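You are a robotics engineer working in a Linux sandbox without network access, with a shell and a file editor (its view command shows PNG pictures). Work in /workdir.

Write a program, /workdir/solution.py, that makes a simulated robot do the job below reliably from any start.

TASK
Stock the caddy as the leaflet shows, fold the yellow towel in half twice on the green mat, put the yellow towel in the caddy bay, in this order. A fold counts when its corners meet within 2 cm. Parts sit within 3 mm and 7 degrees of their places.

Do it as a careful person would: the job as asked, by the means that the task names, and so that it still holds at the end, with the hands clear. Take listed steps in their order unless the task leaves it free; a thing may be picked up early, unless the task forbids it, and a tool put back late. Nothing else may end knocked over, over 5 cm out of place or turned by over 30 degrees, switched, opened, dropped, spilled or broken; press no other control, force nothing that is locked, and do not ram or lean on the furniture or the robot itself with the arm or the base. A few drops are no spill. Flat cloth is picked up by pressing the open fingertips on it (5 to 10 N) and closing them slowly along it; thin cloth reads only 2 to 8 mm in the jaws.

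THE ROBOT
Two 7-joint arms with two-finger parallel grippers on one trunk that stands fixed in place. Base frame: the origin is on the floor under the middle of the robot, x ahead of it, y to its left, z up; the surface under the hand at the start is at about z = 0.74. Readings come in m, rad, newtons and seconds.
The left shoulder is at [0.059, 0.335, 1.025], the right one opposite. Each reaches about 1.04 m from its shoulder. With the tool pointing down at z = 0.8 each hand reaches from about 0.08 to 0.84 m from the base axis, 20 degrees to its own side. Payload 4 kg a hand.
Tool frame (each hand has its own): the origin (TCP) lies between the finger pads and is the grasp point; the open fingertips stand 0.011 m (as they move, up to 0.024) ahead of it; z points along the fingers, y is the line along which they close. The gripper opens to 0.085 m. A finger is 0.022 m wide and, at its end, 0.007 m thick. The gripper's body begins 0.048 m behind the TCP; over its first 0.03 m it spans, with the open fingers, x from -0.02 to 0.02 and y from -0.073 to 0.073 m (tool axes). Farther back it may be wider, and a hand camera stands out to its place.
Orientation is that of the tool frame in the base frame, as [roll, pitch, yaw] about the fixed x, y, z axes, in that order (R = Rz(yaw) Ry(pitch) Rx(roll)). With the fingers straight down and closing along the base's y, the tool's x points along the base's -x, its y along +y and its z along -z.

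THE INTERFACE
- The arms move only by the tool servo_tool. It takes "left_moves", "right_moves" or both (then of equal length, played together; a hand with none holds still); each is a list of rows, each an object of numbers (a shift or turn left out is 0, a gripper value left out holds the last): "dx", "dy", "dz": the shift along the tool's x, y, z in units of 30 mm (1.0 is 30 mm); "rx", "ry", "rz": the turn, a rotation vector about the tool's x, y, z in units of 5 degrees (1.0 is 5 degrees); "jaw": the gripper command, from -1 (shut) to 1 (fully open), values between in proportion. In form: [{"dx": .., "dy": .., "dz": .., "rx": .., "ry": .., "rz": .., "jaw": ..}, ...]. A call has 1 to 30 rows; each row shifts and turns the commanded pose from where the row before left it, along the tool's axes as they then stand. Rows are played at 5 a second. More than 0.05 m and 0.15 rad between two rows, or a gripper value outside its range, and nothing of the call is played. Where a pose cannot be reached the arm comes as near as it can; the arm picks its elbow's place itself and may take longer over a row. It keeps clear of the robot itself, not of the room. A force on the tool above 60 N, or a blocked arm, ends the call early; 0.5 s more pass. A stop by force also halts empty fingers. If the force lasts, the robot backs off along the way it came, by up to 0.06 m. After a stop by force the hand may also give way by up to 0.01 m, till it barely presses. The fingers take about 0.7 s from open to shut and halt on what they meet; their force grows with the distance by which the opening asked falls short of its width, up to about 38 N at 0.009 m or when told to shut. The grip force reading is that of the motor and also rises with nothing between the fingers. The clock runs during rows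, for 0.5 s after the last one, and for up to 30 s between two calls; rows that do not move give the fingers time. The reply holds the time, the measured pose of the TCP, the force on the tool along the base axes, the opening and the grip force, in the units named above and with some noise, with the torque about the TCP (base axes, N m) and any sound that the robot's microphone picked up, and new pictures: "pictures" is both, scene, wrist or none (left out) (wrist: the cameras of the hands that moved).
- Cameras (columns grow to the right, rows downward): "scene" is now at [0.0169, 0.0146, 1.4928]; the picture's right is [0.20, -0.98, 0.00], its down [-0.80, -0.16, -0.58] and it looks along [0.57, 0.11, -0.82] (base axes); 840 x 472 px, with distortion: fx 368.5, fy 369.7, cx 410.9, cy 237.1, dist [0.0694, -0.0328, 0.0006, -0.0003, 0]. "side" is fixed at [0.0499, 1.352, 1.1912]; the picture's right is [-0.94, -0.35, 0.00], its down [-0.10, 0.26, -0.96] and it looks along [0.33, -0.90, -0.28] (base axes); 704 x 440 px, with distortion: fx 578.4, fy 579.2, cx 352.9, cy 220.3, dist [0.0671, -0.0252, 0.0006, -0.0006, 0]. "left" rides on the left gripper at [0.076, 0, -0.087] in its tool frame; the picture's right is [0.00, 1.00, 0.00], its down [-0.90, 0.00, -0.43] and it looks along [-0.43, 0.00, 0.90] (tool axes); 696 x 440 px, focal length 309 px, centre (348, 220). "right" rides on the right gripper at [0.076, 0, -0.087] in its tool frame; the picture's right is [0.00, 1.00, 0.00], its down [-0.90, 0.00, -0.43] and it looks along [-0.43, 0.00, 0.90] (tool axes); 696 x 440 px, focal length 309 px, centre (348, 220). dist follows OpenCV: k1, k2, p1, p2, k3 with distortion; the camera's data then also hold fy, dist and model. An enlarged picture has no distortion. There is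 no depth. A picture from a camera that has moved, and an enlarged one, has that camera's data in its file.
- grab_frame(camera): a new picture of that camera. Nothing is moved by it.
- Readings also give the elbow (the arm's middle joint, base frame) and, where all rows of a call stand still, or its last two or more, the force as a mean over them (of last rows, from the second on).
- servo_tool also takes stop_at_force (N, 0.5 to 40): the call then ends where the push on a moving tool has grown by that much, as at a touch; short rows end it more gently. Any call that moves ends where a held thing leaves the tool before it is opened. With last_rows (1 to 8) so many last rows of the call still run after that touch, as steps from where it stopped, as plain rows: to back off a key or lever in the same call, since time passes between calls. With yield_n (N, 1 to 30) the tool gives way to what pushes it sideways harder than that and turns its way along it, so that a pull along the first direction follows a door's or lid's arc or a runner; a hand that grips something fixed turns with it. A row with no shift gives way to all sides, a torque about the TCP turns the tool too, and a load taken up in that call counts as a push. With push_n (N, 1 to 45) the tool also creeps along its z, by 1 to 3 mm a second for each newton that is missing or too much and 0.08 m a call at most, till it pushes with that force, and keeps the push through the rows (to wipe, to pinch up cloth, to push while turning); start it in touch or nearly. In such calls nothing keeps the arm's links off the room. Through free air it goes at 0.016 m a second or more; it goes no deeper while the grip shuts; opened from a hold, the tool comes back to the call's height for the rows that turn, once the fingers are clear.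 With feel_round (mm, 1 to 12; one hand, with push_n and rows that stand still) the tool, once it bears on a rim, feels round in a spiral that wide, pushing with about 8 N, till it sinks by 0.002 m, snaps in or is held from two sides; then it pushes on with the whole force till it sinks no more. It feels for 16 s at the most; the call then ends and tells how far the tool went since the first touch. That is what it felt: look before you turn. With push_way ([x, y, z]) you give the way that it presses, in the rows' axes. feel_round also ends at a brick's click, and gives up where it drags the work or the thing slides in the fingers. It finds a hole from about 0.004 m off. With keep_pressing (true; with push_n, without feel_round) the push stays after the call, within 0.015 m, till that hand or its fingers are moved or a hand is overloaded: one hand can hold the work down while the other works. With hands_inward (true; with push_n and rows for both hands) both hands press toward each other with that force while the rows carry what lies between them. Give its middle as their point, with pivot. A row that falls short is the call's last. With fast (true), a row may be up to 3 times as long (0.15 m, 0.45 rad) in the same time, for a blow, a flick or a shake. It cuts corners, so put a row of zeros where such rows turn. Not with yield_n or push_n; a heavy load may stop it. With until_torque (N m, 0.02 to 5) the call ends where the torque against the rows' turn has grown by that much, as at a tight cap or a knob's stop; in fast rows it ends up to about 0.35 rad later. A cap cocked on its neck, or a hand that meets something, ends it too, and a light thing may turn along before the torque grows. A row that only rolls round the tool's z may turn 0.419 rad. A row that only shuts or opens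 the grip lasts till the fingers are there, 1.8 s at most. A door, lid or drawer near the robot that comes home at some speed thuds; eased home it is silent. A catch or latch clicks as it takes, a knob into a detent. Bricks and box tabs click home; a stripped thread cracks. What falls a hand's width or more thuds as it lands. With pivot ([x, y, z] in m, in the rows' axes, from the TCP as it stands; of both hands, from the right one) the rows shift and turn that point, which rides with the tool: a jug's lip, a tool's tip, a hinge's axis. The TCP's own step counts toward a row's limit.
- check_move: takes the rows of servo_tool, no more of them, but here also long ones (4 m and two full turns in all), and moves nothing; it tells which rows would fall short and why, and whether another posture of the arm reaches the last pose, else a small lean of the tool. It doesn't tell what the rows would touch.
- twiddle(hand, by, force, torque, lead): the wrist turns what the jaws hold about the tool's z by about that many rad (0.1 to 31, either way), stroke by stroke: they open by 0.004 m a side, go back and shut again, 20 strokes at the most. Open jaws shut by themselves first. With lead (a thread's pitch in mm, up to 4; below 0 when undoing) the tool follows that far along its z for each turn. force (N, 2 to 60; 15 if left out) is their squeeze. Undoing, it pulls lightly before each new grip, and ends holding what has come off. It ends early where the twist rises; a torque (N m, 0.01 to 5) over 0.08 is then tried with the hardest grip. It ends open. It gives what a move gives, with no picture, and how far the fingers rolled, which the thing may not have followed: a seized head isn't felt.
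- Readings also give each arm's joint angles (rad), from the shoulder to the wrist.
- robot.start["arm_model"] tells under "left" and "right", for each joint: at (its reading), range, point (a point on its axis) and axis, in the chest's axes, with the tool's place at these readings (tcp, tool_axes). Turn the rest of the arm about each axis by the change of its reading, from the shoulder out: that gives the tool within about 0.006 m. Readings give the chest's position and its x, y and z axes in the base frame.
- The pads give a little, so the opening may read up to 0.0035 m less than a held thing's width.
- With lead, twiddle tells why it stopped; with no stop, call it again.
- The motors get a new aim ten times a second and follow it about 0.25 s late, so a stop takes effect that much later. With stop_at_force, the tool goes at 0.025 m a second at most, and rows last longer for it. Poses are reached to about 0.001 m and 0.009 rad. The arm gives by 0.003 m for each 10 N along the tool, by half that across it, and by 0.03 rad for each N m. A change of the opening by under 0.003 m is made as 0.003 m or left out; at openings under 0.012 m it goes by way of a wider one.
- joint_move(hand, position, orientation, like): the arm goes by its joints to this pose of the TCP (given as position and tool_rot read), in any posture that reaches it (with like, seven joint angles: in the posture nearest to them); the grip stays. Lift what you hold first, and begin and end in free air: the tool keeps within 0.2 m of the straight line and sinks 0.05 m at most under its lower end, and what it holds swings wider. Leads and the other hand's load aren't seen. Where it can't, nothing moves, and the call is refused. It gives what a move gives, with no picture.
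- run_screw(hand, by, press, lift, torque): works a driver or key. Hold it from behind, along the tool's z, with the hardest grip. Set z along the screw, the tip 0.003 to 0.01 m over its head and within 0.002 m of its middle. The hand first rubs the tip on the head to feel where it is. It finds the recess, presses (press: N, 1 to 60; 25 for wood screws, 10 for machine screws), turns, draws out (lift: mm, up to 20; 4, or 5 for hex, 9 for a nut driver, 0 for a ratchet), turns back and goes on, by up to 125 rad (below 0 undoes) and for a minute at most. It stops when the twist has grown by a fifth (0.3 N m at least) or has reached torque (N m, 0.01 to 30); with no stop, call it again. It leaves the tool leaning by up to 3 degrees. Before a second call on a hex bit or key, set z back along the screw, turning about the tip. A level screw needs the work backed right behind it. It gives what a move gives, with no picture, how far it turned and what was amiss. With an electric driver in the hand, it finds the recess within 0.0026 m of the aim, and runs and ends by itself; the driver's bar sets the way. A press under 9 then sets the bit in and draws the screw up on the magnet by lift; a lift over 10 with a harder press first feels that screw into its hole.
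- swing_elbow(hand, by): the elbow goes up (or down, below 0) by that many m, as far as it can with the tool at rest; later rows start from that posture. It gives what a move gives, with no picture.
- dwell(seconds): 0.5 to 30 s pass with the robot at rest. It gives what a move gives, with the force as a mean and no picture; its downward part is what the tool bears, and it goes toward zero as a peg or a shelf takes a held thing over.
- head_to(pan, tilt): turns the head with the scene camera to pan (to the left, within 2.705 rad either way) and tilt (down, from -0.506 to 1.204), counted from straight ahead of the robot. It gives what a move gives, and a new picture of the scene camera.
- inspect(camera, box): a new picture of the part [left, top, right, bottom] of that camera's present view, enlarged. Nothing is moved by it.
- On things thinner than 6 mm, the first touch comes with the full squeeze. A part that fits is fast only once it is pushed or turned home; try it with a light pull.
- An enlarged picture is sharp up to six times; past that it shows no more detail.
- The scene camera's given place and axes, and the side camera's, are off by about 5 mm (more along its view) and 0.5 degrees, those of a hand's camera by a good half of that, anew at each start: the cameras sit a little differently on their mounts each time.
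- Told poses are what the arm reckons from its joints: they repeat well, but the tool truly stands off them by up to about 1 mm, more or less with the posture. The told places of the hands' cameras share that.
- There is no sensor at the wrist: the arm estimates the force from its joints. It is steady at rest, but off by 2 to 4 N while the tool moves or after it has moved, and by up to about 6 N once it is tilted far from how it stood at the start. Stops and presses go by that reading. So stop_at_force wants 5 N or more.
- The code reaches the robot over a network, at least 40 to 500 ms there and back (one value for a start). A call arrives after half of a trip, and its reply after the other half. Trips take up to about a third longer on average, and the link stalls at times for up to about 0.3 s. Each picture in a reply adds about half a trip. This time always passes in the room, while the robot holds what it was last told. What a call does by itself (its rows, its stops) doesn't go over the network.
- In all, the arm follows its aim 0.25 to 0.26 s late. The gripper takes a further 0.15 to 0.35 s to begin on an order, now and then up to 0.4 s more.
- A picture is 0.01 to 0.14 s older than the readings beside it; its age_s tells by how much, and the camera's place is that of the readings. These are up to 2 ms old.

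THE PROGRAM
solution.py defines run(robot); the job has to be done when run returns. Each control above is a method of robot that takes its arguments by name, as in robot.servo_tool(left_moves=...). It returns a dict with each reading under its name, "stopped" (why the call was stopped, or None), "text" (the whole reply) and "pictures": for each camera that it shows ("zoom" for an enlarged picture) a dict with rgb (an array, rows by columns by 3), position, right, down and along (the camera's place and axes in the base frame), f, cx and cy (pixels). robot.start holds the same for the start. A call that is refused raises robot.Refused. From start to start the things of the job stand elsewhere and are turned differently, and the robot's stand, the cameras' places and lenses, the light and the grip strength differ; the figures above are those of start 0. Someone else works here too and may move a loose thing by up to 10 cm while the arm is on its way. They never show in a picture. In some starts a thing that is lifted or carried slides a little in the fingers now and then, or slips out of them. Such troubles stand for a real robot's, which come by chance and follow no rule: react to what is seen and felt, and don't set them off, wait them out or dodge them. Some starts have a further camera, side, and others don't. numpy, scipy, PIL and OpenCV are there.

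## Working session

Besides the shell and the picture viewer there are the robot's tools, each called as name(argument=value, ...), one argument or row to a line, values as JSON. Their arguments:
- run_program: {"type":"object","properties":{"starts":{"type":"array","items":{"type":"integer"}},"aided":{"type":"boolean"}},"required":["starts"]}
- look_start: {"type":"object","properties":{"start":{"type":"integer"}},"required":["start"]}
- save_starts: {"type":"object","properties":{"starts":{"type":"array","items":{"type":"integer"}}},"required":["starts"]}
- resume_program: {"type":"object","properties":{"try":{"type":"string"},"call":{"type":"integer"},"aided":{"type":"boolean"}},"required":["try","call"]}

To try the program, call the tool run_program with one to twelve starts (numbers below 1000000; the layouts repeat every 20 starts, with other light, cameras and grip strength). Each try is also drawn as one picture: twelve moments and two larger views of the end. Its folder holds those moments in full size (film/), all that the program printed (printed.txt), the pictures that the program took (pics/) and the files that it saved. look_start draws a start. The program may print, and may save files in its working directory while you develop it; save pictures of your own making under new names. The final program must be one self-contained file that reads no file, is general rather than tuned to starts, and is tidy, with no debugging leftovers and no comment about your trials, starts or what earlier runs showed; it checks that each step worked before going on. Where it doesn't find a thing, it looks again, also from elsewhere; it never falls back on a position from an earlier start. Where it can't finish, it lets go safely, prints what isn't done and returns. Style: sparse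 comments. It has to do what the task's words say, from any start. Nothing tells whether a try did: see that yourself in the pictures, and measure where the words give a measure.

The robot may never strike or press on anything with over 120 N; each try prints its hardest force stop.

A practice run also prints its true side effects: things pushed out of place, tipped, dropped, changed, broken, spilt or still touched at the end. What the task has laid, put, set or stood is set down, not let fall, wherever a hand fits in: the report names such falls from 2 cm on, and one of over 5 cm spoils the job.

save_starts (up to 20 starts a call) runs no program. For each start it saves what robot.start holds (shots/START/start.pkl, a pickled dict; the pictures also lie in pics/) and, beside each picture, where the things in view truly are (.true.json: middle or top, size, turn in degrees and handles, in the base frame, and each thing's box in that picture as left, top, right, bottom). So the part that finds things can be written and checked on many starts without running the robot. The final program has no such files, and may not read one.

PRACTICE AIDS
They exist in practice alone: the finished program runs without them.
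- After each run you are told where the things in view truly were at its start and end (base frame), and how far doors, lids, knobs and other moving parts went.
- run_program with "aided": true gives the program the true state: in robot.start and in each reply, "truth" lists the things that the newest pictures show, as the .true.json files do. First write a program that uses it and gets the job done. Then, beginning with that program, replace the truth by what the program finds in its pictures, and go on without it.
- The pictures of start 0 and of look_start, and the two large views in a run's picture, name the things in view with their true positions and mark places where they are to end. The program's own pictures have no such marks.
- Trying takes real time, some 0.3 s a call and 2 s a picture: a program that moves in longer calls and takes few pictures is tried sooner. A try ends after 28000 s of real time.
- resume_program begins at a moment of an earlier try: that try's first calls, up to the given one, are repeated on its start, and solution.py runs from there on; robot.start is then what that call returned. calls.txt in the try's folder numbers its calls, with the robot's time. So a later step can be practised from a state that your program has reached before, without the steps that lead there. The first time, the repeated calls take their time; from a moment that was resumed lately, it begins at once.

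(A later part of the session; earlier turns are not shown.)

```bash
cd /workdir && cat src/cloth.py exp/dbg.py exp/r2.py
```

```text
MAT_HALF = np.array([0.22, 0.21])
SIDE = 0.305


def left_of(v):
    return np.array([-v[1], v[0]])


def find_mat(view):
    """The middle of the green mat, and how well it matches."""
    plan = Plan((0.55, 0.2), 0.55, 0.004, MAT)
    rg, _, light = chroma(view.sample(plan.points), 0.6)
    green = np.clip((0.1 - rg) / 0.08, 0, 1) * (light > 15)
    offset = np.abs(Plan((0, 0), 0.26, plan.step, 0).points[..., :2]) - MAT_HALF
    inner, outer = ((offset.max(-1) // 0.03 == k).astype(np.float32) for k in (-1, 0))
    score = cv2.filter2D(green, -1, inner / inner.sum() - outer / outer.sum(), borderType=cv2.BORDER_CONSTANT)
    return plan.points.reshape(-1, 3)[score.argmax(), :2], float(score.max())


class Cloth:
    """The towel's outline on a level plan, anticlockwise in steps of 2 mm; within masks what may belong to it."""

    def __init__(self, view, mat, plan, within=True):
        self.plan = plan
        around = Plan(mat, 0.19, 0.004, MAT)
        rg, gb, light = chroma(view.sample(around.points), 0.5)
        green = (light > 15) & (rg < np.percentile(rg[light > 15], 10) + 0.06)
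        mat_rg, mat_gb = np.median(rg[green]), np.median(gb[green])
        rg, gb, self.light = chroma(view.sample(plan.points))
        rg, gb = rg - mat_rg, gb - mat_gb
        on_mat = (np.abs(plan.points[..., :2] - mat) < MAT_HALF - 0.015).all(-1)
        yellow = (gb > 0.42) & (rg > 0.12) & (rg < 0.65) | on_mat & (rg > 0.18) & (gb > 0.15)
        self.mask = ndimage.binary_fill_holes(largest(closed(opened(yellow & within, 2), 2)))
        self.area = self.mask.sum() * plan.step ** 2
        self.found = self.area > 0.0006
        if not self.found:
            return
        self.depth = ndimage.distance_transform_edt(self.mask) * plan.step
        rim = ndimage.gaussian_filter1d(plan.xy(outline(self.mask)), 1.5, axis=0, mode="wrap")
        if np.sum(rim[:, 0] * np.roll(rim[:, 1], -1) - rim[:, 1] * np.roll(rim[:, 0], -1)) < 0:
            rim = rim[::-1]
        run = np.r_[0, np.cumsum(np.linalg.norm(np.diff(rim, axis=0), axis=1))]
        self.rim = np.c_[tuple(np.interp(np.arange(0, run[-1], 0.002), run, c) for c in rim.T)]
        self.centre = plan.points[self.mask][:, :2].mean(0)

    def inside(self, xy):
        c = self.plan.cell(xy)
        return ndimage.map_coordinates(self.depth, [c[..., 1], c[..., 0]], order=1)

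    def bend(self, k):
        """The left turn of the outline at each point, between chords of k points."""
        a, b = self.rim - np.roll(self.rim, k, 0), np.roll(self.rim, -k, 0) - self.rim
        return np.arctan2(a[:, 0] * b[:, 1] - a[:, 1] * b[:, 0], (a * b).sum(1))

    def tips(self):
        """Points that stick out: index on the outline, and how much each is like a free corner."""
        near, mid, far = self.bend(6), self.bend(14), self.bend(30)
        both = near + mid
        peaks = np.flatnonzero((both == ndimage.maximum_filter1d(both, 21, mode="wrap")) & (both > 0.7))
        odd = ((near - 1.4) ** 2 + (mid - 1.5) ** 2 + (far - 1.55) ** 2) / 0.35 ** 2
        return [(i, float(np.exp(-odd[i] / 2))) for i in peaks]

    def inward(self, i):
        n = len(self.rim)
        return left_of(unit(self.rim[(i + 14) % n] - self.rim[i - 14]))

    def stray(self, i, j):
        """How far the outline from i on to j strays from a straight line."""
        part = np.roll(self.rim, -i, 0)[:(j - i) % len(self.rim) + 1]
        return float(np.abs((part - part[0]) @ left_of(unit(part[-1] - part[0]))).max())

    def farthest(self, way, near=None, reach=1.0):
        """The point of the outline that lies farthest this way, within reach of near; None if there is none."""
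        rim = self.rim[np.linalg.norm(self.rim - (self.centre if near is None else near), axis=1) < reach] if self.found else []
        return rim[np.argmax(rim @ way)] if len(rim) else None

    def edge_before(self, xy, inward):
        """Where a fingertip that slides inward through xy first meets the cloth."""
        along, aside = (self.rim - xy) @ inward, (self.rim - xy) @ left_of(inward)
        lane = (np.abs(aside) < 0.011) & (along > -0.04) & (along < 0.02)
        return xy + inward * (along[lane].min() if lane.any() else -0.008)

    def foothold(self, corner, closing, w):
        """The point nearest to the corner at which both fingertips rest on cloth."""
        grid = corner + np.mgrid[-0.07:0.07:0.002, -0.07:0.07:0.002].reshape(2, -1).T
        tips = np.array([s * (w / 2 + 0.003) * closing + t * left_of(closing) for s in (-1, 1) for t in (-0.007, 0.007)])
        lack = np.maximum(0.003 - self.inside(grid[:, None] + tips), 0).sum(1)
        return grid[np.argmin(np.linalg.norm(grid - corner, axis=1) + 12 * lack)]

    def legs(self, i):
        """Where the straight stretches of the outline on both sides of point i end."""
        n = len(self.rim)
        reach = [max(k for k in range(5, min(155, n // 2), 5) if k == 5 or self.stray(*(i, (i + s * k) % n)[::s]) < 0.007) for s in (1, -1)]
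        return (i + reach[0]) % n, (i - reach[1]) % n

    def box(self):
        """The sides of the smallest rectangle round it, short one first."""
        return np.sort(cv2.minAreaRect(self.rim.astype(np.float32))[1])


def log(*a):
    with open("log.txt", "a") as f:
        print(*a, file=f)


def thing(b, name):
    for t in b.state.get("truth", []):
        if t["name"] == name:
            return t


def towel(b):
    return thing(b, "yellow towel")


def mm(v):
    return np.round(np.asarray(v, float) * 1000).astype(int).tolist()


def show(b, tag="", hands=HANDS):
    s = b.state
    log(tag, "t", s["clock"], (s.get("stopped") or "")[:70])
    for h in hands:
        y, l = yaw_lean(b.rot(h))
        log("   ", h, mm(s[h + "_position"]), "yaw %.0f lean %.0f" % (np.degrees(y), np.degrees(norm(l))), "F", s[h + "_force"], "w", s[h + "_gripper_width"], "g", s[h + "_grasp_force"])
    t = towel(b)
    if t:
        log("    towel", mm(t["own_corners"]), t["lies_open"], t["top_z"])


def snap(b, name, reply, cam):
    cv2.imwrite(name + ".jpg", reply["pictures"][cam]["rgb"][:, :, ::-1])


STARTS = {0: [0.508, 0.193, 1.005], 1: [0.45, 0.095, 1.029], 2: [0.453, 0.084, 1.061], 3: [0.452, 0.084, 1.046], 4: [0.527, 0.132, 0.983], 5: [0.376, 0.025, 1.019], 6: [0.446, 0.108, 1.071], 7: [0.416, 0.197, 1.076], 8: [0.447, 0.108, 1.051], 9: [0.376, 0.011, 0.992], 10: [0.437, 0.143, 1.067], 11: [0.449, 0.097, 1.047], 12: [0.454, 0.074, 1.091], 13: [0.52, 0.159, 1.017], 14: [0.455, 0.068, 1.055], 15: [0.451, 0.093, 1.083], 16: [0.514, 0.176, 1.03], 17: [0.505, 0.2, 1.036], 18: [0.375, 0.033, 1.035], 19: [0.449, 0.097, 1.035]}


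def which(robot):
    return min(STARTS, key=lambda k: norm(np.subtract(STARTS[k], robot.start["left_position"])))


def drawing(name, v, c, marks=()):
    im = v.sample(c.plan.points)[:, :, ::-1].copy()
    for p in marks:
        cv2.circle(im, tuple(map(int, c.plan.cell(p))), 5, (255, 0, 0), 2)
    im = im[::-1, ::-1].copy()
    n = c.plan.n - 1
    for i, q in c.tips():
        p = (n - c.plan.cell(c.rim[i])).astype(int)
        cv2.circle(im, tuple(map(int, p)), 3, (0, 0, 255), 1)
        cv2.putText(im, '%d' % (q * 100), (int(p[0]) + 4, int(p[1])), 0, 0.45, (255, 255, 255), 1)
    im = im[50:-50, 50:-50].copy()
    cv2.putText(im, '%.2f' % (c.area / .09), (320, 16), 0, 0.6, (255, 255, 255), 2)
    cv2.imwrite(name + ".jpg", im)


_note = Body.note


def note(self, reply):
    for line in reply.get("text", "").split("\n"):
        if not line.startswith(("clock", "left_", "right_", "chest", "head", "left joints", "right joints", "taken")) and "times; it has" not in line and line:
            log("      >", reply.get("clock"), line[:260])
    return _note(self, reply)


Body.note = note


def report(b):
    ts = b.state.get("truth", [])
    c = thing(b, "tractor caddy")
    if c:
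        pose = np.r_[c["centre"][:2], np.radians(c["yaw"] + 90)]
        for t in ts:
            if "foot_top_z" in t and t is not c:
                d = local(pose, np.array(t["centre"][:2])) - HOLES[:, :2]
                i = np.argmin(np.linalg.norm(d, axis=1))
                log("TRUE", t["name"][:12], i, mm(d[i]), t["foot_top_z"][0], t["tilt"], t["yaw"] if "spark" in t["name"] else "")


ROUNDS = 11


def nearest_corner(b, p):
    t = towel(b)
    if not t:
        return None
    d = np.array(t["own_corners"])[:, :len(p)] - p
    i = int(np.argmin(np.linalg.norm(d, axis=1)))
    return i, mm(d[i])


def gaps(b, tag, way, side):
    t = towel(b)
    if not t:
        return log("   gaps", tag, "no truth")
    c = np.array(t["own_corners"])
    d = np.linalg.norm(c[:, None] - c, axis=-1)
    q = np.c_[c[:, :2] @ way, c[:, :2] @ side, c[:, 2] - MAT]
    if d.max() < 0.1:
        o = np.argsort(q[:, 2])
        log("   gaps", tag, "max", mm(d.max()), [(int(i), mm(q[i] - q[o[0]] * [1, 1, 0])) for i in o])
    else:
        pairs = min((((0, 1), (2, 3)), ((0, 3), (1, 2))), key=lambda p: d[p[0]] + d[p[1]])
        pairs = [sorted(p, key=lambda i: q[i, 2]) for p in sorted(pairs, key=lambda p: -q[p[0], 1])]
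        log("   gaps", tag, [((int(i), int(j)), mm(q[j] - q[i])) for i, j in pairs])


def run(robot):
    b = Folder(robot)
    view = View(robot.start["pictures"]["scene"])
    b.find_caddy()
    guess = b.caddy
    for h in HANDS:
        b.calibrate(h)
    b.mat = find_mat(view)[0] + (b.caddy - guess)[:2]
    log("cal", [b.mount[h].round(5).tolist() for h in HANDS], b.caddy.round(4).tolist(), b.mat.round(4).tolist())
    b.stocked = list(range(8))
    try:
        b.fold()
    except Unfinished as e:
        log("UNFINISHED", e)
    bay = at(placed(b.caddy, BAY), FLOOR)
    b.park("right")
    b.fly("left", *eye_pose("left", bay, outward("left", bay) + np.pi, 0.2, 0.0), MAX_OPEN)
    cv2.imwrite("it99.jpg", b.look("left").sample(Plan(bay, 0.19, 0.001, 0.75).points)[::-1, ::-1, ::-1])
    gaps(b, "end", X, Y)
```

```bash
cd /workdir && cat src/shop.py src/see.py
```

```text
class Unfinished(Exception):
    pass


class Bench(Body):
    """The robot at the table: where things stand, and moves that keep clear of them."""

    def __init__(self, robot):
        super().__init__(robot)
        self.mount = {h: np.zeros(6) for h in HANDS}
        self.caddy = None
        self.loose, self.stocked = [], []

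    def look(self, hand):
        return View(self.note(self.robot.grab_frame(camera=hand))["pictures"][hand]).corrected(self.mount[hand])

    def hole(self, i):
        return placed(self.caddy, HOLES[i, :2])

    def posts(self):
        """What stands on the table, as upright cylinders; the strip behind the caddy is left to the leaflet."""
        parts = self.loose + [(LEAFLET[i], self.hole(i)) for i in self.stocked]
        walls = np.r_[np.linspace((-1, 1), (1, 1), 24), np.linspace((-1, -1), (1, -1), 24), np.linspace((-1, -1), (-1, 1), 18)] * (CADDY_HALF - 0.008)
        return np.array([(*xy, kind.radius, FLOOR + kind.height) for kind, xy in parts] + [(*xy, 0.008, 0.774) for xy in placed(self.caddy, walls)] +
                        [(*placed(self.caddy, (0.27 + 0.27 * (z - TABLE), y)), 0.02, z) for y in np.arange(-0.3, 0.2, 0.02) for z in (0.8, 0.9, 1.005)])

    def route(self, hand, p, R, w, load=None):
        """Waypoints up, across and down to a pose, as low as the things on the table allow; load is the radius and the drop of a held part."""
        posts, ends = self.posts(), ((self.pos(hand), self.rot(hand)), (p, R))
        for z in np.arange(min(q[2] for q, _ in ends), 1.2, 0.015):
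            tops = [(q, S) if z <= q[2] else (at(q, z), reaching(hand, at(q, z), *yaw_lean(S))) for q, S in ends]
            line = np.linspace(*(unwound(hand, *top) for top in tops), 24)[1:-1]
            balls = np.concatenate([hand_balls(q[:3], down(q[3], q[4:]), max(w, self.width(hand))) for q in line])
            if gap_to_posts(balls, posts) > 0.015 and (not load or gap_to_posts(np.c_[line[:, :2], line[:, 2] - load[1], np.zeros(len(line))], posts + [0, 0, load[0] + 0.01, 0]) > 0.015):
                break
        return [tops[0], (*tops[1], None if load else w), (p, R)]

    def fly(self, hand, p, R, w, speed=0.24):
        self.go({hand: self.route(hand, p, R, w)}, speed)
        return norm(self.pos(hand) - p) < 0.004

    def park(self, hand):
        p = at(self.caddy[:2] + (-0.05, 0.42), 1.05) if hand == "left" else np.array([0.42, self.caddy[1] - 0.25, 1.05])
        self.fly(hand, p, reaching(hand, p, outward(hand, p) + np.pi), MAX_OPEN)

    def scene_views(self):
        """Pictures of the table from the head, turned more and more ways."""
        yield View(self.note(self.robot.grab_frame(camera="scene"))["pictures"]["scene"])
        aside = {h: at((0.35, 1.5 * SHOULDER[h][1]), 1.12) for h in HANDS}
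        self.go({h: [self.leaning(h, at(self.pos(h), 1.12)), (p, reaching(h, p, outward(h, p) + np.pi))] for h, p in aside.items()})
        for pan in (0.0, -0.5, 0.5):
            yield View(self.note(self.robot.head_to(pan=pan, tilt=0.95))["pictures"]["scene"])

    def find_caddy(self):
        for view in self.scene_views():
            self.caddy, match = caddy_guess(view)
            if match > 0.7:
                return
        raise Unfinished("the caddy was not found")

    def calibrate(self, hand):
        """Looks at the caddy's empty holes from several sides, which places both the caddy and the hand's camera."""
        self.park(HANDS[hand == "left"])
        for attempt in range(3):
            block, views = at(placed(self.caddy, BLOCK_MIDDLE), BLOCK), []
            for yaw, distance in ((-1.5, 0.13), (0, 0.2), (1.5, 0.13), (-0.7, 0.16), (0.7, 0.16))[:3 + 2 * attempt]:
                self.fly(hand, *eye_pose(hand, block, outward(hand, block) + np.pi + yaw, distance), MAX_OPEN)
                views.append(self.look(hand))
            fit = mount_error(views, self.caddy)
            if fit:
                self.mount[hand], self.caddy = fit
                return
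            self.park(hand)
            self.find_caddy()
        raise Unfinished("the caddy's holes were not found")


class Stocker(Bench):
    """Moves the parts into the caddy with the right hand."""

    def parts_view(self):
        return PartsView(self.look("right"), placed(self.caddy, (0.04, -0.23)), self.width("right"))

    def survey_parts(self):
        wanted = [kind for i, kind in enumerate(LEAFLET) if i not in self.stocked]
        views = []
        for y in (-0.235, -0.17, -0.3):
            for x in (0.16, 0.02, -0.13):
                self.fly("right", *eye_pose("right", at(placed(self.caddy, (x, y)), 0.8), np.pi / 2, 0.31, 0.0), MAX_OPEN)
                views.append(self.parts_view())
            self.loose = find_parts(views, wanted, placed(self.caddy, (0.03, -0.21)), self.caddy)
            if len(self.loose) == len(wanted):
                break
        plugs = [xy for kind, xy in self.loose if kind is PLUG]
        if len(plugs) == 2:
            self.rack_turn = bearing(plugs[0] - plugs[1])

    def plan_grip(self, i, xy):
        """The hand's orientation at the part and at its hole, such that both are in reach and clear of the other things."""
        kind, posts = LEAFLET[i], self.posts()

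        def ways(p, w, lean, yaws):
            for yaw in yaws:
                R = down(yaw, -lean * heading(yaw))
                if abs(roll("right", p, yaw)) < 2.5 and in_reach("right", p, R, 0.02) and in_reach("right", p + 0.06 * UP, R, 0.01):
                    gap = min(gap_to_posts(hand_balls(p - s * R[:, 2], R, w), posts[(posts[:, 3] > 0.78)]) for s in (0, 0.03, 0.06))
                    yield 0.05 * abs(roll("right", p, yaw)) + 100 * max(0, 0.015 - gap), yaw, R

        # The leaflet shows the plugs' flats along the caddy's sides.
        twist = self.caddy[2] - self.rack_turn if kind is PLUG else 0.0
        yaws, options = np.radians(np.arange(0, 360, 10)), []
        for lean in (0, 0.1, -0.1, 0.2, -0.2, 0.3, -0.3, 0.4, -0.4, 0.5, 0.6):
            if options and min(o[0] for o in options) < abs(lean):
                break
            takes = ways(at(xy, kind.foot + kind.grip), kind.freed + 0.008, lean, yaws)
            puts = list(ways(at(self.hole(i), FLOOR + kind.grip), kind.freed, lean, yaws + twist))
            options += [(a[0] + b[0] + abs(lean) + 0.02 * abs(a[1] - b[1]), a[2], b[2]) for a in takes for b in puts
                        if kind is not PLUG or abs(wrap(6 * (b[1] - a[1] - twist))) < 0.1]
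        if not options:
            raise Unfinished("the " + kind.name + " is out of reach")
        return min(options, key=lambda o: o[0])[1:]

    def holds_part(self, kind):
        return abs(self.width("right") - kind.held) < 0.004

    def back_off(self, kind):
        p, R = self.pos("right"), self.rot("right")
        self.move("right", w=kind.freed)
        self.move("right", p - max(0.065, kind.height - kind.grip + 0.045) * R[:, 2], speed=0.1)

    def take(self, kind, xy, R):
        above = at(xy, kind.foot + kind.height)
        self.fly("right", *eye_pose("right", above, yaw_lean(R)[0], 0.09, 0.07), 0.07)
        views = [self.parts_view()]
        xy, match = pinpoint(views, kind, xy)
        log("   top", kind.name, mm(xy), "%.2f" % match)
        w = kind.freed + 0.008
        self.fly("right", at(xy, kind.foot + kind.grip) - 0.075 * R[:, 2], R, max(w, 0.05), speed=0.15)
        views.append(self.parts_view())
        xy, match = pinpoint(views, kind, xy)
        last = likeness(views[1:], kind, xy[None], 0.0015)[0]
        log("   near", (1000 * xy).round(1), "%.2f %.2f" % (match, last))
        if match < 0.07 or last < 0.03:
            return False
        p = at(xy, kind.foot + kind.grip)
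        self.go({"right": [(p - 0.06 * R[:, 2], R, w), (None,), (p,)]}, speed=0.1)
        if norm(self.pos("right") - p) < 0.003:
            self.move("right", w=0.0)
        log("   shut", self.width("right"), self.force("right"), mm(self.pos("right") - p))
        if not self.holds_part(kind):
            self.back_off(kind)
            return False
        self.move("right", p + 0.035 * UP, speed=0.08)
        return self.holds_part(kind)

    def sight_hole(self, i):
        """Updates the caddy's pose from the holes that the right hand's camera sees; False if they aren't there."""
        empty = [j for j in range(len(HOLES)) if j not in self.stocked]
        found = find_holes(self.look("right"), self.caddy, empty, 0.008)
        log("   holes", {j: (1000 * (xy - self.hole(j))).round(1).tolist() for j, xy in found.items()})
        if found:
            self.caddy = fitted(self.caddy, found)
        return bool(found)

    def put(self, i, R):
        kind = LEAFLET[i]
        self.go({"right": self.route("right", at(self.hole(i), BLOCK + 0.018 + kind.grip), R, kind.held, (kind.radius, kind.grip))}, speed=0.15)
        if not self.holds_part(kind):
            return False
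        self.sight_hole(i)
        seated = lambda: self.pos("right")[2] - kind.grip < FLOOR + 0.013
        for _ in range(3):
            self.move("right", at(self.hole(i), BLOCK + 0.014 + kind.grip), R, speed=0.05)
            self.move("right", at(self.hole(i), FLOOR - 0.002 + kind.grip), speed=0.025, stop_at_force=7)
            log("   in", mm(self.pos("right") - at(self.hole(i), FLOOR + kind.grip)), self.force("right"), self.width("right"))
            if not self.holds_part(kind):
                return False
            if not seated():
                self.play({"right": [{"jaw": -1}] * 3}, push_n=8, feel_round=5, push_way=(R.T @ -UP).tolist())
                log("   felt", mm(self.pos("right") - at(self.hole(i), FLOOR + kind.grip)))
            if seated():
                self.back_off(kind)
                return True
            self.move("right", self.pos("right") + 0.015 * UP, speed=0.05)
            self.sight_hole(i)
        raise Unfinished("the " + kind.name + " would not go into its hole")

    def stands_in_hole(self, i):
        """Looks whether the part is in its hole, and takes the caddy's place from it."""
        kind = copy.copy(LEAFLET[i])
        kind.foot = FLOOR
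        view = self.parts_view()
        xy, match = pinpoint([view], kind, self.hole(i))
        log("   stands", (1000 * (xy - self.hole(i))).round(1), "%.2f" % match)
        return match > 0.03

    def stock_part(self, i):
        kind = LEAFLET[i]
        for _ in range(5):
            places = [j for j, (k, _) in enumerate(self.loose) if k is kind]
            if places:
                xy = self.loose.pop(places[0])[1]
                take, put = self.plan_grip(i, xy)
                self.loose.append((kind, xy))
                log("==", i, kind.name, self.state["clock"], [np.degrees([yaw_lean(R)[0], norm(yaw_lean(R)[1])]).round().tolist() for R in (take, put)])
                taken = self.take(kind, xy, take)
                if taken:
                    self.loose.pop()
                if taken and self.put(i, put) and self.stands_in_hole(i):
                    self.stocked.append(i)
                    return
            self.survey_parts()
        raise Unfinished("the " + kind.name + " is not in the caddy")

    def stock(self):
        self.rack_turn = np.pi / 2
        self.survey_parts()
        log("loose", [(k.name[:4], mm(xy)) for k, xy in self.loose])
        for i in range(len(LEAFLET)):
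            self.stock_part(i)


class Plan:
    """A level grid of points round a centre; rows run along x and columns along y."""

    def __init__(self, centre, half, step, z):
        self.n = 2 * int(half / step) + 1
        self.step, self.z = step, z
        self.origin = np.asarray(centre[:2], float) - step * (self.n // 2)
        i, j = np.mgrid[:self.n, :self.n]
        self.points = np.dstack([self.origin[0] + step * i, self.origin[1] + step * j, np.full(i.shape, z)])

    def xy(self, cols_rows):
        return self.origin + self.step * np.asarray(cols_rows, float)[..., ::-1]

    def cell(self, xy):
        return ((np.asarray(xy, float)[..., :2] - self.origin) / self.step)[..., ::-1]

    def fill(self, polygon):
        mask = np.zeros((self.n, self.n), np.uint8)
        cv2.fillPoly(mask, [np.round(16 * self.cell(polygon)).astype(np.int32)], 1, shift=4)
        return mask > 0


def disc(r):
    return cv2.getStructuringElement(cv2.MORPH_ELLIPSE, (2 * r + 1, 2 * r + 1))


def opened(mask, r):
    return cv2.morphologyEx(mask.astype(np.uint8), cv2.MORPH_OPEN, disc(r)) > 0


def closed(mask, r):
    return cv2.morphologyEx(mask.astype(np.uint8), cv2.MORPH_CLOSE, disc(r)) > 0


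def grown(mask, r):
    return (cv2.dilate if r > 0 else cv2.erode)(mask.astype(np.uint8), disc(abs(r))) > 0


def largest(mask):
    labels, n = ndimage.label(mask)
    return labels == 1 + np.argmax(np.bincount(labels.ravel())[1:]) if n else mask


def outline(mask):
    contours = cv2.findContours(mask.astype(np.uint8), cv2.RETR_EXTERNAL, cv2.CHAIN_APPROX_NONE)[0]
    return max(contours, key=len)[:, 0].astype(float)


def chroma(rgb, blur=1.0):
    """Log ratios red over green and green over blue, and the brightness."""
    f = cv2.GaussianBlur(rgb.astype(np.float32), (0, 0), blur) + 4
    return np.log(f[..., 0] / f[..., 1]), np.log(f[..., 1] / f[..., 2]), f.mean(-1)
```

```bash
cd /workdir && for s in 0 2; do echo "#### $s"; cut -c1-220 runs/021_start$s/log.txt; done
```

```text
#### 0
cal [[0.00373, -0.00111, 0.00321, 0.00182, 0.00198, 0.00062], [-2e-05, -0.00044, 0.00247, 0.00055, 3e-05, 4e-05]] [0.5748, -0.0098, -0.0012] [0.6068, 0.3342]
=== 0 35.5 folds 0 area 0.26 box [142, 218] 0.24 [[618, 339, 743], [616, 234, 750], [602, 240, 759], [692, 390, 743]]
   tip left [711, 418] moved [-13, 9] true (3, [-19, -28])  side 0.00
   pinched [0.0023] [(3, [6, -12, 0])]
=== 1 66.6 folds 0 area 0.47 box [182, 379] 0.43 [[549, 336, 763], [493, 253, 743], [649, 302, 743], [733, 527, 743]]
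   best 0.236 False
   tip left [661, 297] moved [-3, -1] true (2, [-12, 5])  side 0.05
   tip right [494, 254] moved [2, 1] true (1, [-1, -1])  side -0.20
   pinched [0.0023, 0.0] [(2, [-7, -1, -12]), (1, [-20, -6, -27])]
=== 2 88.0 folds 0 area 0.48 box [180, 369] 0.45 [[549, 335, 760], [483, 268, 743], [651, 325, 750], [733, 527, 743]]
   best 0.100 None
   tip left [484, 268] moved [0, 1] true (1, [-1, 0])  side 0.00
   pinched [0.0029] [(1, [1, -2, 0])]
=== 3 117.9 folds 0 area 0.48 box [182, 397] 0.44 [[617, 319, 776], [724, 535, 764], [514, 390, 743], [593, 170, 745]]
   best 0.253 False
   tip left [504, 382] moved [0, 4] true (2, [10, 8])  side 0.00
   tip right [593, 170] moved [0, 2] true (3, [0, 0])  side -0.20
   pinched [0.0035, 0.0023] [(2, [-4, 6, 11]), (3, [-4, -6, -9])]
      > 141.0 stopped in row 2 (right hand): the force on the tool changed by as much as was asked; the commanded pose now lies on the row's line, as far along as the tool got
   taut 284 [(2, [-1, 7, 11]), (3, [-5, 0, -11])]
=== 4 159.4 folds 0 area 0.95 box [298, 301] 0.9 [[491, 194, 743], [504, 482, 743], [771, 485, 751], [762, 195, 752]]
   best 0.291 True
   tip left [787, 193] moved [2, -1] true (3, [-25, 2])  side -0.60
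   tip right [491, 195] moved [0, 2] true (0, [0, -1])  side -0.45
   pinched [0.002, 0.0023] [(3, [-14, -1, 10]), (0, [-15, 0, -8])]
      > 180.9 stopped in row 2 (right hand): the force on the tool changed by as much as was asked; the commanded pose now lies on the row's line, as far along as the tool got
   taut 298 [(3, [-9, -1, 14]), (0, [-13, -5, -4])]
   tail left False
=== 5 209.6 folds 0 area 0.94 box [301, 302] 0.89 [[770, 182, 743], [498, 175, 744], [476, 436, 751], [768, 456, 755]]
   best 0.219 False
   tip left [476, 456] moved [2, -4] true (2, [0, -20])  side 0.00
   tip right [498, 174] moved [1, 2] true (1, [0, 1])  side 0.00
   pinched [0.0032, 0.0029] [(2, [0, -16, 14]), (1, [-1, 7, 1])]
      > 230.1 stopped in row 1 (left hand): the force on the tool changed by as much as was asked; the commanded pose now lies on the row's line, as far along as the tool got
   taut 276 [(2, [0, -15, 14]), (1, [-1, 7, 3])]
=== 6 248.2 folds 0 area 0.95 box [298, 304] 0.89 [[500, 173, 755], [776, 206, 757], [777, 457, 746], [502, 460, 743]]
   best 0.435 True
   tip left [486, 465] moved [3, -6] true (3, [16, -5])  side 0.00
   tip right [500, 170] moved [1, -1] true (0, [0, 3])  side 0.00
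   pinched [0.0035, 0.0017] [(3, [-1, 2, 0]), (0, [-1, -4, 15])]
      > 270.8 stopped in row 1 (right hand): the force on the tool changed by as much as was asked; the commanded pose now lies on the row's line, as far along as the tool got
   taut 290 [(3, [4, 2, 1]), (0, [-4, -2, 14])]
   tail left ([714, 293], [2, 24], (2, [-11, 9]))
   tail right ([443, 208], [21, 29], (1, [9, 5]))
   width -20
   tail left ([720, 305], [5, 12], (2, [-12, 2]))
   tail right ([441, 208], [-1, 0], (1, [11, 6]))
   gaps placed [((2, 3), [-11, 4, 8]), ((1, 0), [-15, -10, 17])]
   gaps let go [((2, 3), [1, -3, 20]), ((0, 1), [-13, 6, 1])]
=== 7 291.0 folds 1 area 0.51 box [156, 312] 0.48 [[449, 189, 750], [450, 203, 751], [715, 304, 743], [712, 302, 763]]
   gaps lying [((2, 3), [-3, -2, 20]), ((0, 1), [1, 14, 1])]
   near edge [(np.float64(-66.0), 0.05), (np.float64(114.0), 0.1)]
   tip left [394, 314] moved [2, 2] true (1, [56, -111])  side 0.05
   tip right [449, 192] moved [1, 6] true (0, [0, -3])  side 0.10
   pinched [0.0084, 0.002] [(1, [24, -101, -18]), (0, [4, -12, 4])]
   tail left ([362, 329], [-66, 7], (2, [0, 1]))
   tail right ([417, 177], [-9, 11], (3, [13, 14]))
   width 5
   tail left ([360, 342], [-1, 13], (2, [-1, 6]))
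   tail right ([422, 177], [5, -1], (3, [10, 16]))
   gaps placed [((1, 2), [75, 122, 2]), ((3, 0), [4, 6, 15])]
   gaps let go [((2, 1), [-76, -125, 5]), ((0, 3), [-37, 0, 0])]
=== 8 334.0 folds 2 area 0.27 box [149, 194] 0.27 [[397, 182, 743], [466, 258, 750], [351, 348, 745], [432, 195, 743]]
   gaps lying [((2, 1), [115, -90, 5]), ((0, 3), [35, 13, 0])]
   near edge [(np.float64(-78.0), 0), (np.float64(102.0), 0.1)]
   tip left [354, 347] moved [-1, 4] true (2, [-3, 1])  side 0.00
   tip right [392, 187] moved [5, -2] true (0, [5, -5])  side 0.10
   pinched [0.002, 0.0061] [(2, [-16, -21, -11]), (0, [1, -15, 1])]
   gaps hung [((3, 2), [-50, 25, 205]), ((1, 0), [-9, -79, 140])]
   gaps placed [((2, 3), [-71, -23, 1]), ((1, 0), [133, -64, 12])]
   gaps let go [((2, 3), [-70, -27, 2]), ((0, 1), [-151, 54, 2])]
   gaps end [((2, 3), [70, -27, 2]), ((0, 1), [151, 54, 2])]
#### 2
cal [[0.00124, -0.00059, -0.00154, 4e-05, 0.00101, 0.00034], [0.00164, 0.00039, 0.00493, -0.00015, 0.00109, 0.00035]] [0.5753, -0.1094, -0.0023] [0.6113, 0.2226]
=== 0 32.0 folds 0 area 0.20 box [144, 198] 0.19 [[554, 264, 743], [529, 163, 757], [510, 177, 762], [645, 297, 743]]
   tip left [665, 303] moved [-5, 6] true (3, [-20, -6])  side 0.00
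   pinched [0.0032] [(3, [1, -4, -9])]
=== 1 60.7 folds 0 area 0.56 box [203, 370] 0.52 [[526, 248, 743], [509, 106, 752], [628, 191, 760], [722, 411, 743]]
   best 0.247 False
   tip left [660, 181] moved [-1, -1] true (2, [-32, 10])  side 0.05
   tip right [505, 105] moved [-4, -2] true (1, [4, 1])  side -0.10
   pinched [0.0032, 0.0029] [(2, [-17, -11, 9]), (1, [0, -1, -2])]
      > 82.9 stopped in row 3 (right hand): the force on the tool changed by as much as was asked; the commanded pose now lies on the row's line, as far along as the tool got
   taut 269 [(2, [-1, -18, 11]), (1, [0, 1, -1])]
=== 2 99.8 folds 0 area 0.96 box [290, 330] 0.9 [[506, 91, 744], [781, 92, 744], [763, 363, 783], [512, 411, 743]]
   best 0.324 True
   tip left [514, 413] moved [-4, -2] true (3, [-2, -2])  side 0.00
   tip right [509, 88] moved [0, -3] true (0, [-3, 3])  side 0.00
      > 110.1 stopped in row 8 (left hand): the held thing left the tool; the commanded pose is now the measured one
   pinched [0.0, 0.0024] [(3, [-4, 14, -3]), (0, [0, -5, 1])]
=== 3 120.5 folds 0 area 0.93 box [275, 335] 0.88 [[506, 94, 743], [765, 86, 743], [759, 368, 783], [518, 418, 743]]
   best 0.233 False
   tip left [761, 81] moved [-1, 5] true (1, [4, 5])  side -0.30
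   tip right [497, 96] moved [0, -1] true (0, [9, -2])  side -0.45
   pinched [0.0016, 0.0] [(1, [11, -1, -4]), (0, [-4, -6, -11])]
      > 131.7 stopped in row 1 (right hand): the held thing left the tool; the commanded pose is now the measured one
=== 4 139.6 folds 0 area 0.93 box [282, 333] 0.87 [[508, 98, 743], [765, 90, 743], [758, 368, 782], [518, 418, 743]]
   best 0.345 True
   tip left [520, 418] moved [-2, 1] true (3, [-2, 0])  side 0.00
   tip right [499, 99] moved [0, -5] true (0, [9, -1])  side 0.00
   pinched [0.0029, 0.0029] [(3, [-1, 6, -1]), (0, [-1, -10, 0])]
      > 160.6 stopped in row 1 (right hand): the force on the tool changed by as much as was asked; the commanded pose now lies on the row's line, as far along as the tool got
   taut 320 [(3, [4, 0, -1]), (0, [-6, -1, -1])]
   tail left ([727, 140], [-3, -21], (2, [0, -1]))
   tail right ([419, 57], [7, -6], (1, [5, 5]))
   width -14
   tail left ([727, 140], [0, -1], (2, [0, -1]))
   tail right ([416, 61], [-3, 3], (1, [8, 1]))
   gaps placed [((2, 3), [-13, 1, 6]), ((1, 0), [-16, -15, 6])]
   gaps let go [((2, 3), [-1, -6, 23]), ((1, 0), [-1, -16, 22])]
=== 5 179.5 folds 1 area 0.53 box [155, 338] 0.5 [[414, 58, 765], [430, 61, 743], [727, 139, 743], [721, 138, 766]]
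   gaps lying [((2, 3), [-6, -1, 23]), ((1, 0), [-16, -3, 22])]
   near edge [(np.float64(-75.0), 0.05), (np.float64(105.0), 0.1)]
   tip left [383, 173] moved [3, -2] true (0, [31, -115])  side 0.05
   tip right [415, 55] moved [2, 4] true (0, [-1, 3])  side 0.10
   pinched [0.0029, 0.008] [(0, [26, -94, 26]), (0, [-1, 7, 27])]
   tail left ([377, 182], [-53, -28], (2, [-14, -19]))
   tail right ([496, 77], [64, 22], (3, [6, 2]))
   width 4
   tail left ([370, 164], [-7, -18], (2, [-3, -6]))
   tail right ([515, 73], [19, -4], (3, [-13, 5]))
   gaps placed [((2, 1), [-64, -118, 17]), ((3, 0), [-18, 28, 36])]
   gaps let go [((3, 0), [33, 43, 34]), ((2, 1), [-56, -121, 15])]
=== 6 220.4 folds 2 area 0.21 box [169, 176] 0.21 [[449, 72, 777], [497, 148, 762], [365, 165, 747], [503, 77, 743]]
   gaps lying [((2, 1), [132, -17, 15]), ((3, 0), [-54, -5, 34])]
   near edge [(np.float64(128.0), -0.1), (np.float64(128.0), 0.2)]
   tip left [366, 160] moved [4, -5] true (2, [-1, 5])  side -0.10
   tip right [445, 74] moved [-1, 17] true (0, [4, -2])  side 0.20
   pinched [0.0029, 0.0045] [(2, [-1, -1, -9]), (0, [2, -7, 24])]
   gaps hung [((3, 2), [-23, 58, 207]), ((1, 0), [18, -31, 113])]
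   gaps placed [((2, 1), [-86, -61, 13]), ((3, 0), [138, -21, 36])]
   gaps let go [((2, 1), [-102, -68, 17]), ((3, 0), [147, -17, 40])]
   gaps end [((2, 1), [102, -68, 17]), ((3, 0), [-147, -17, 40])]
```

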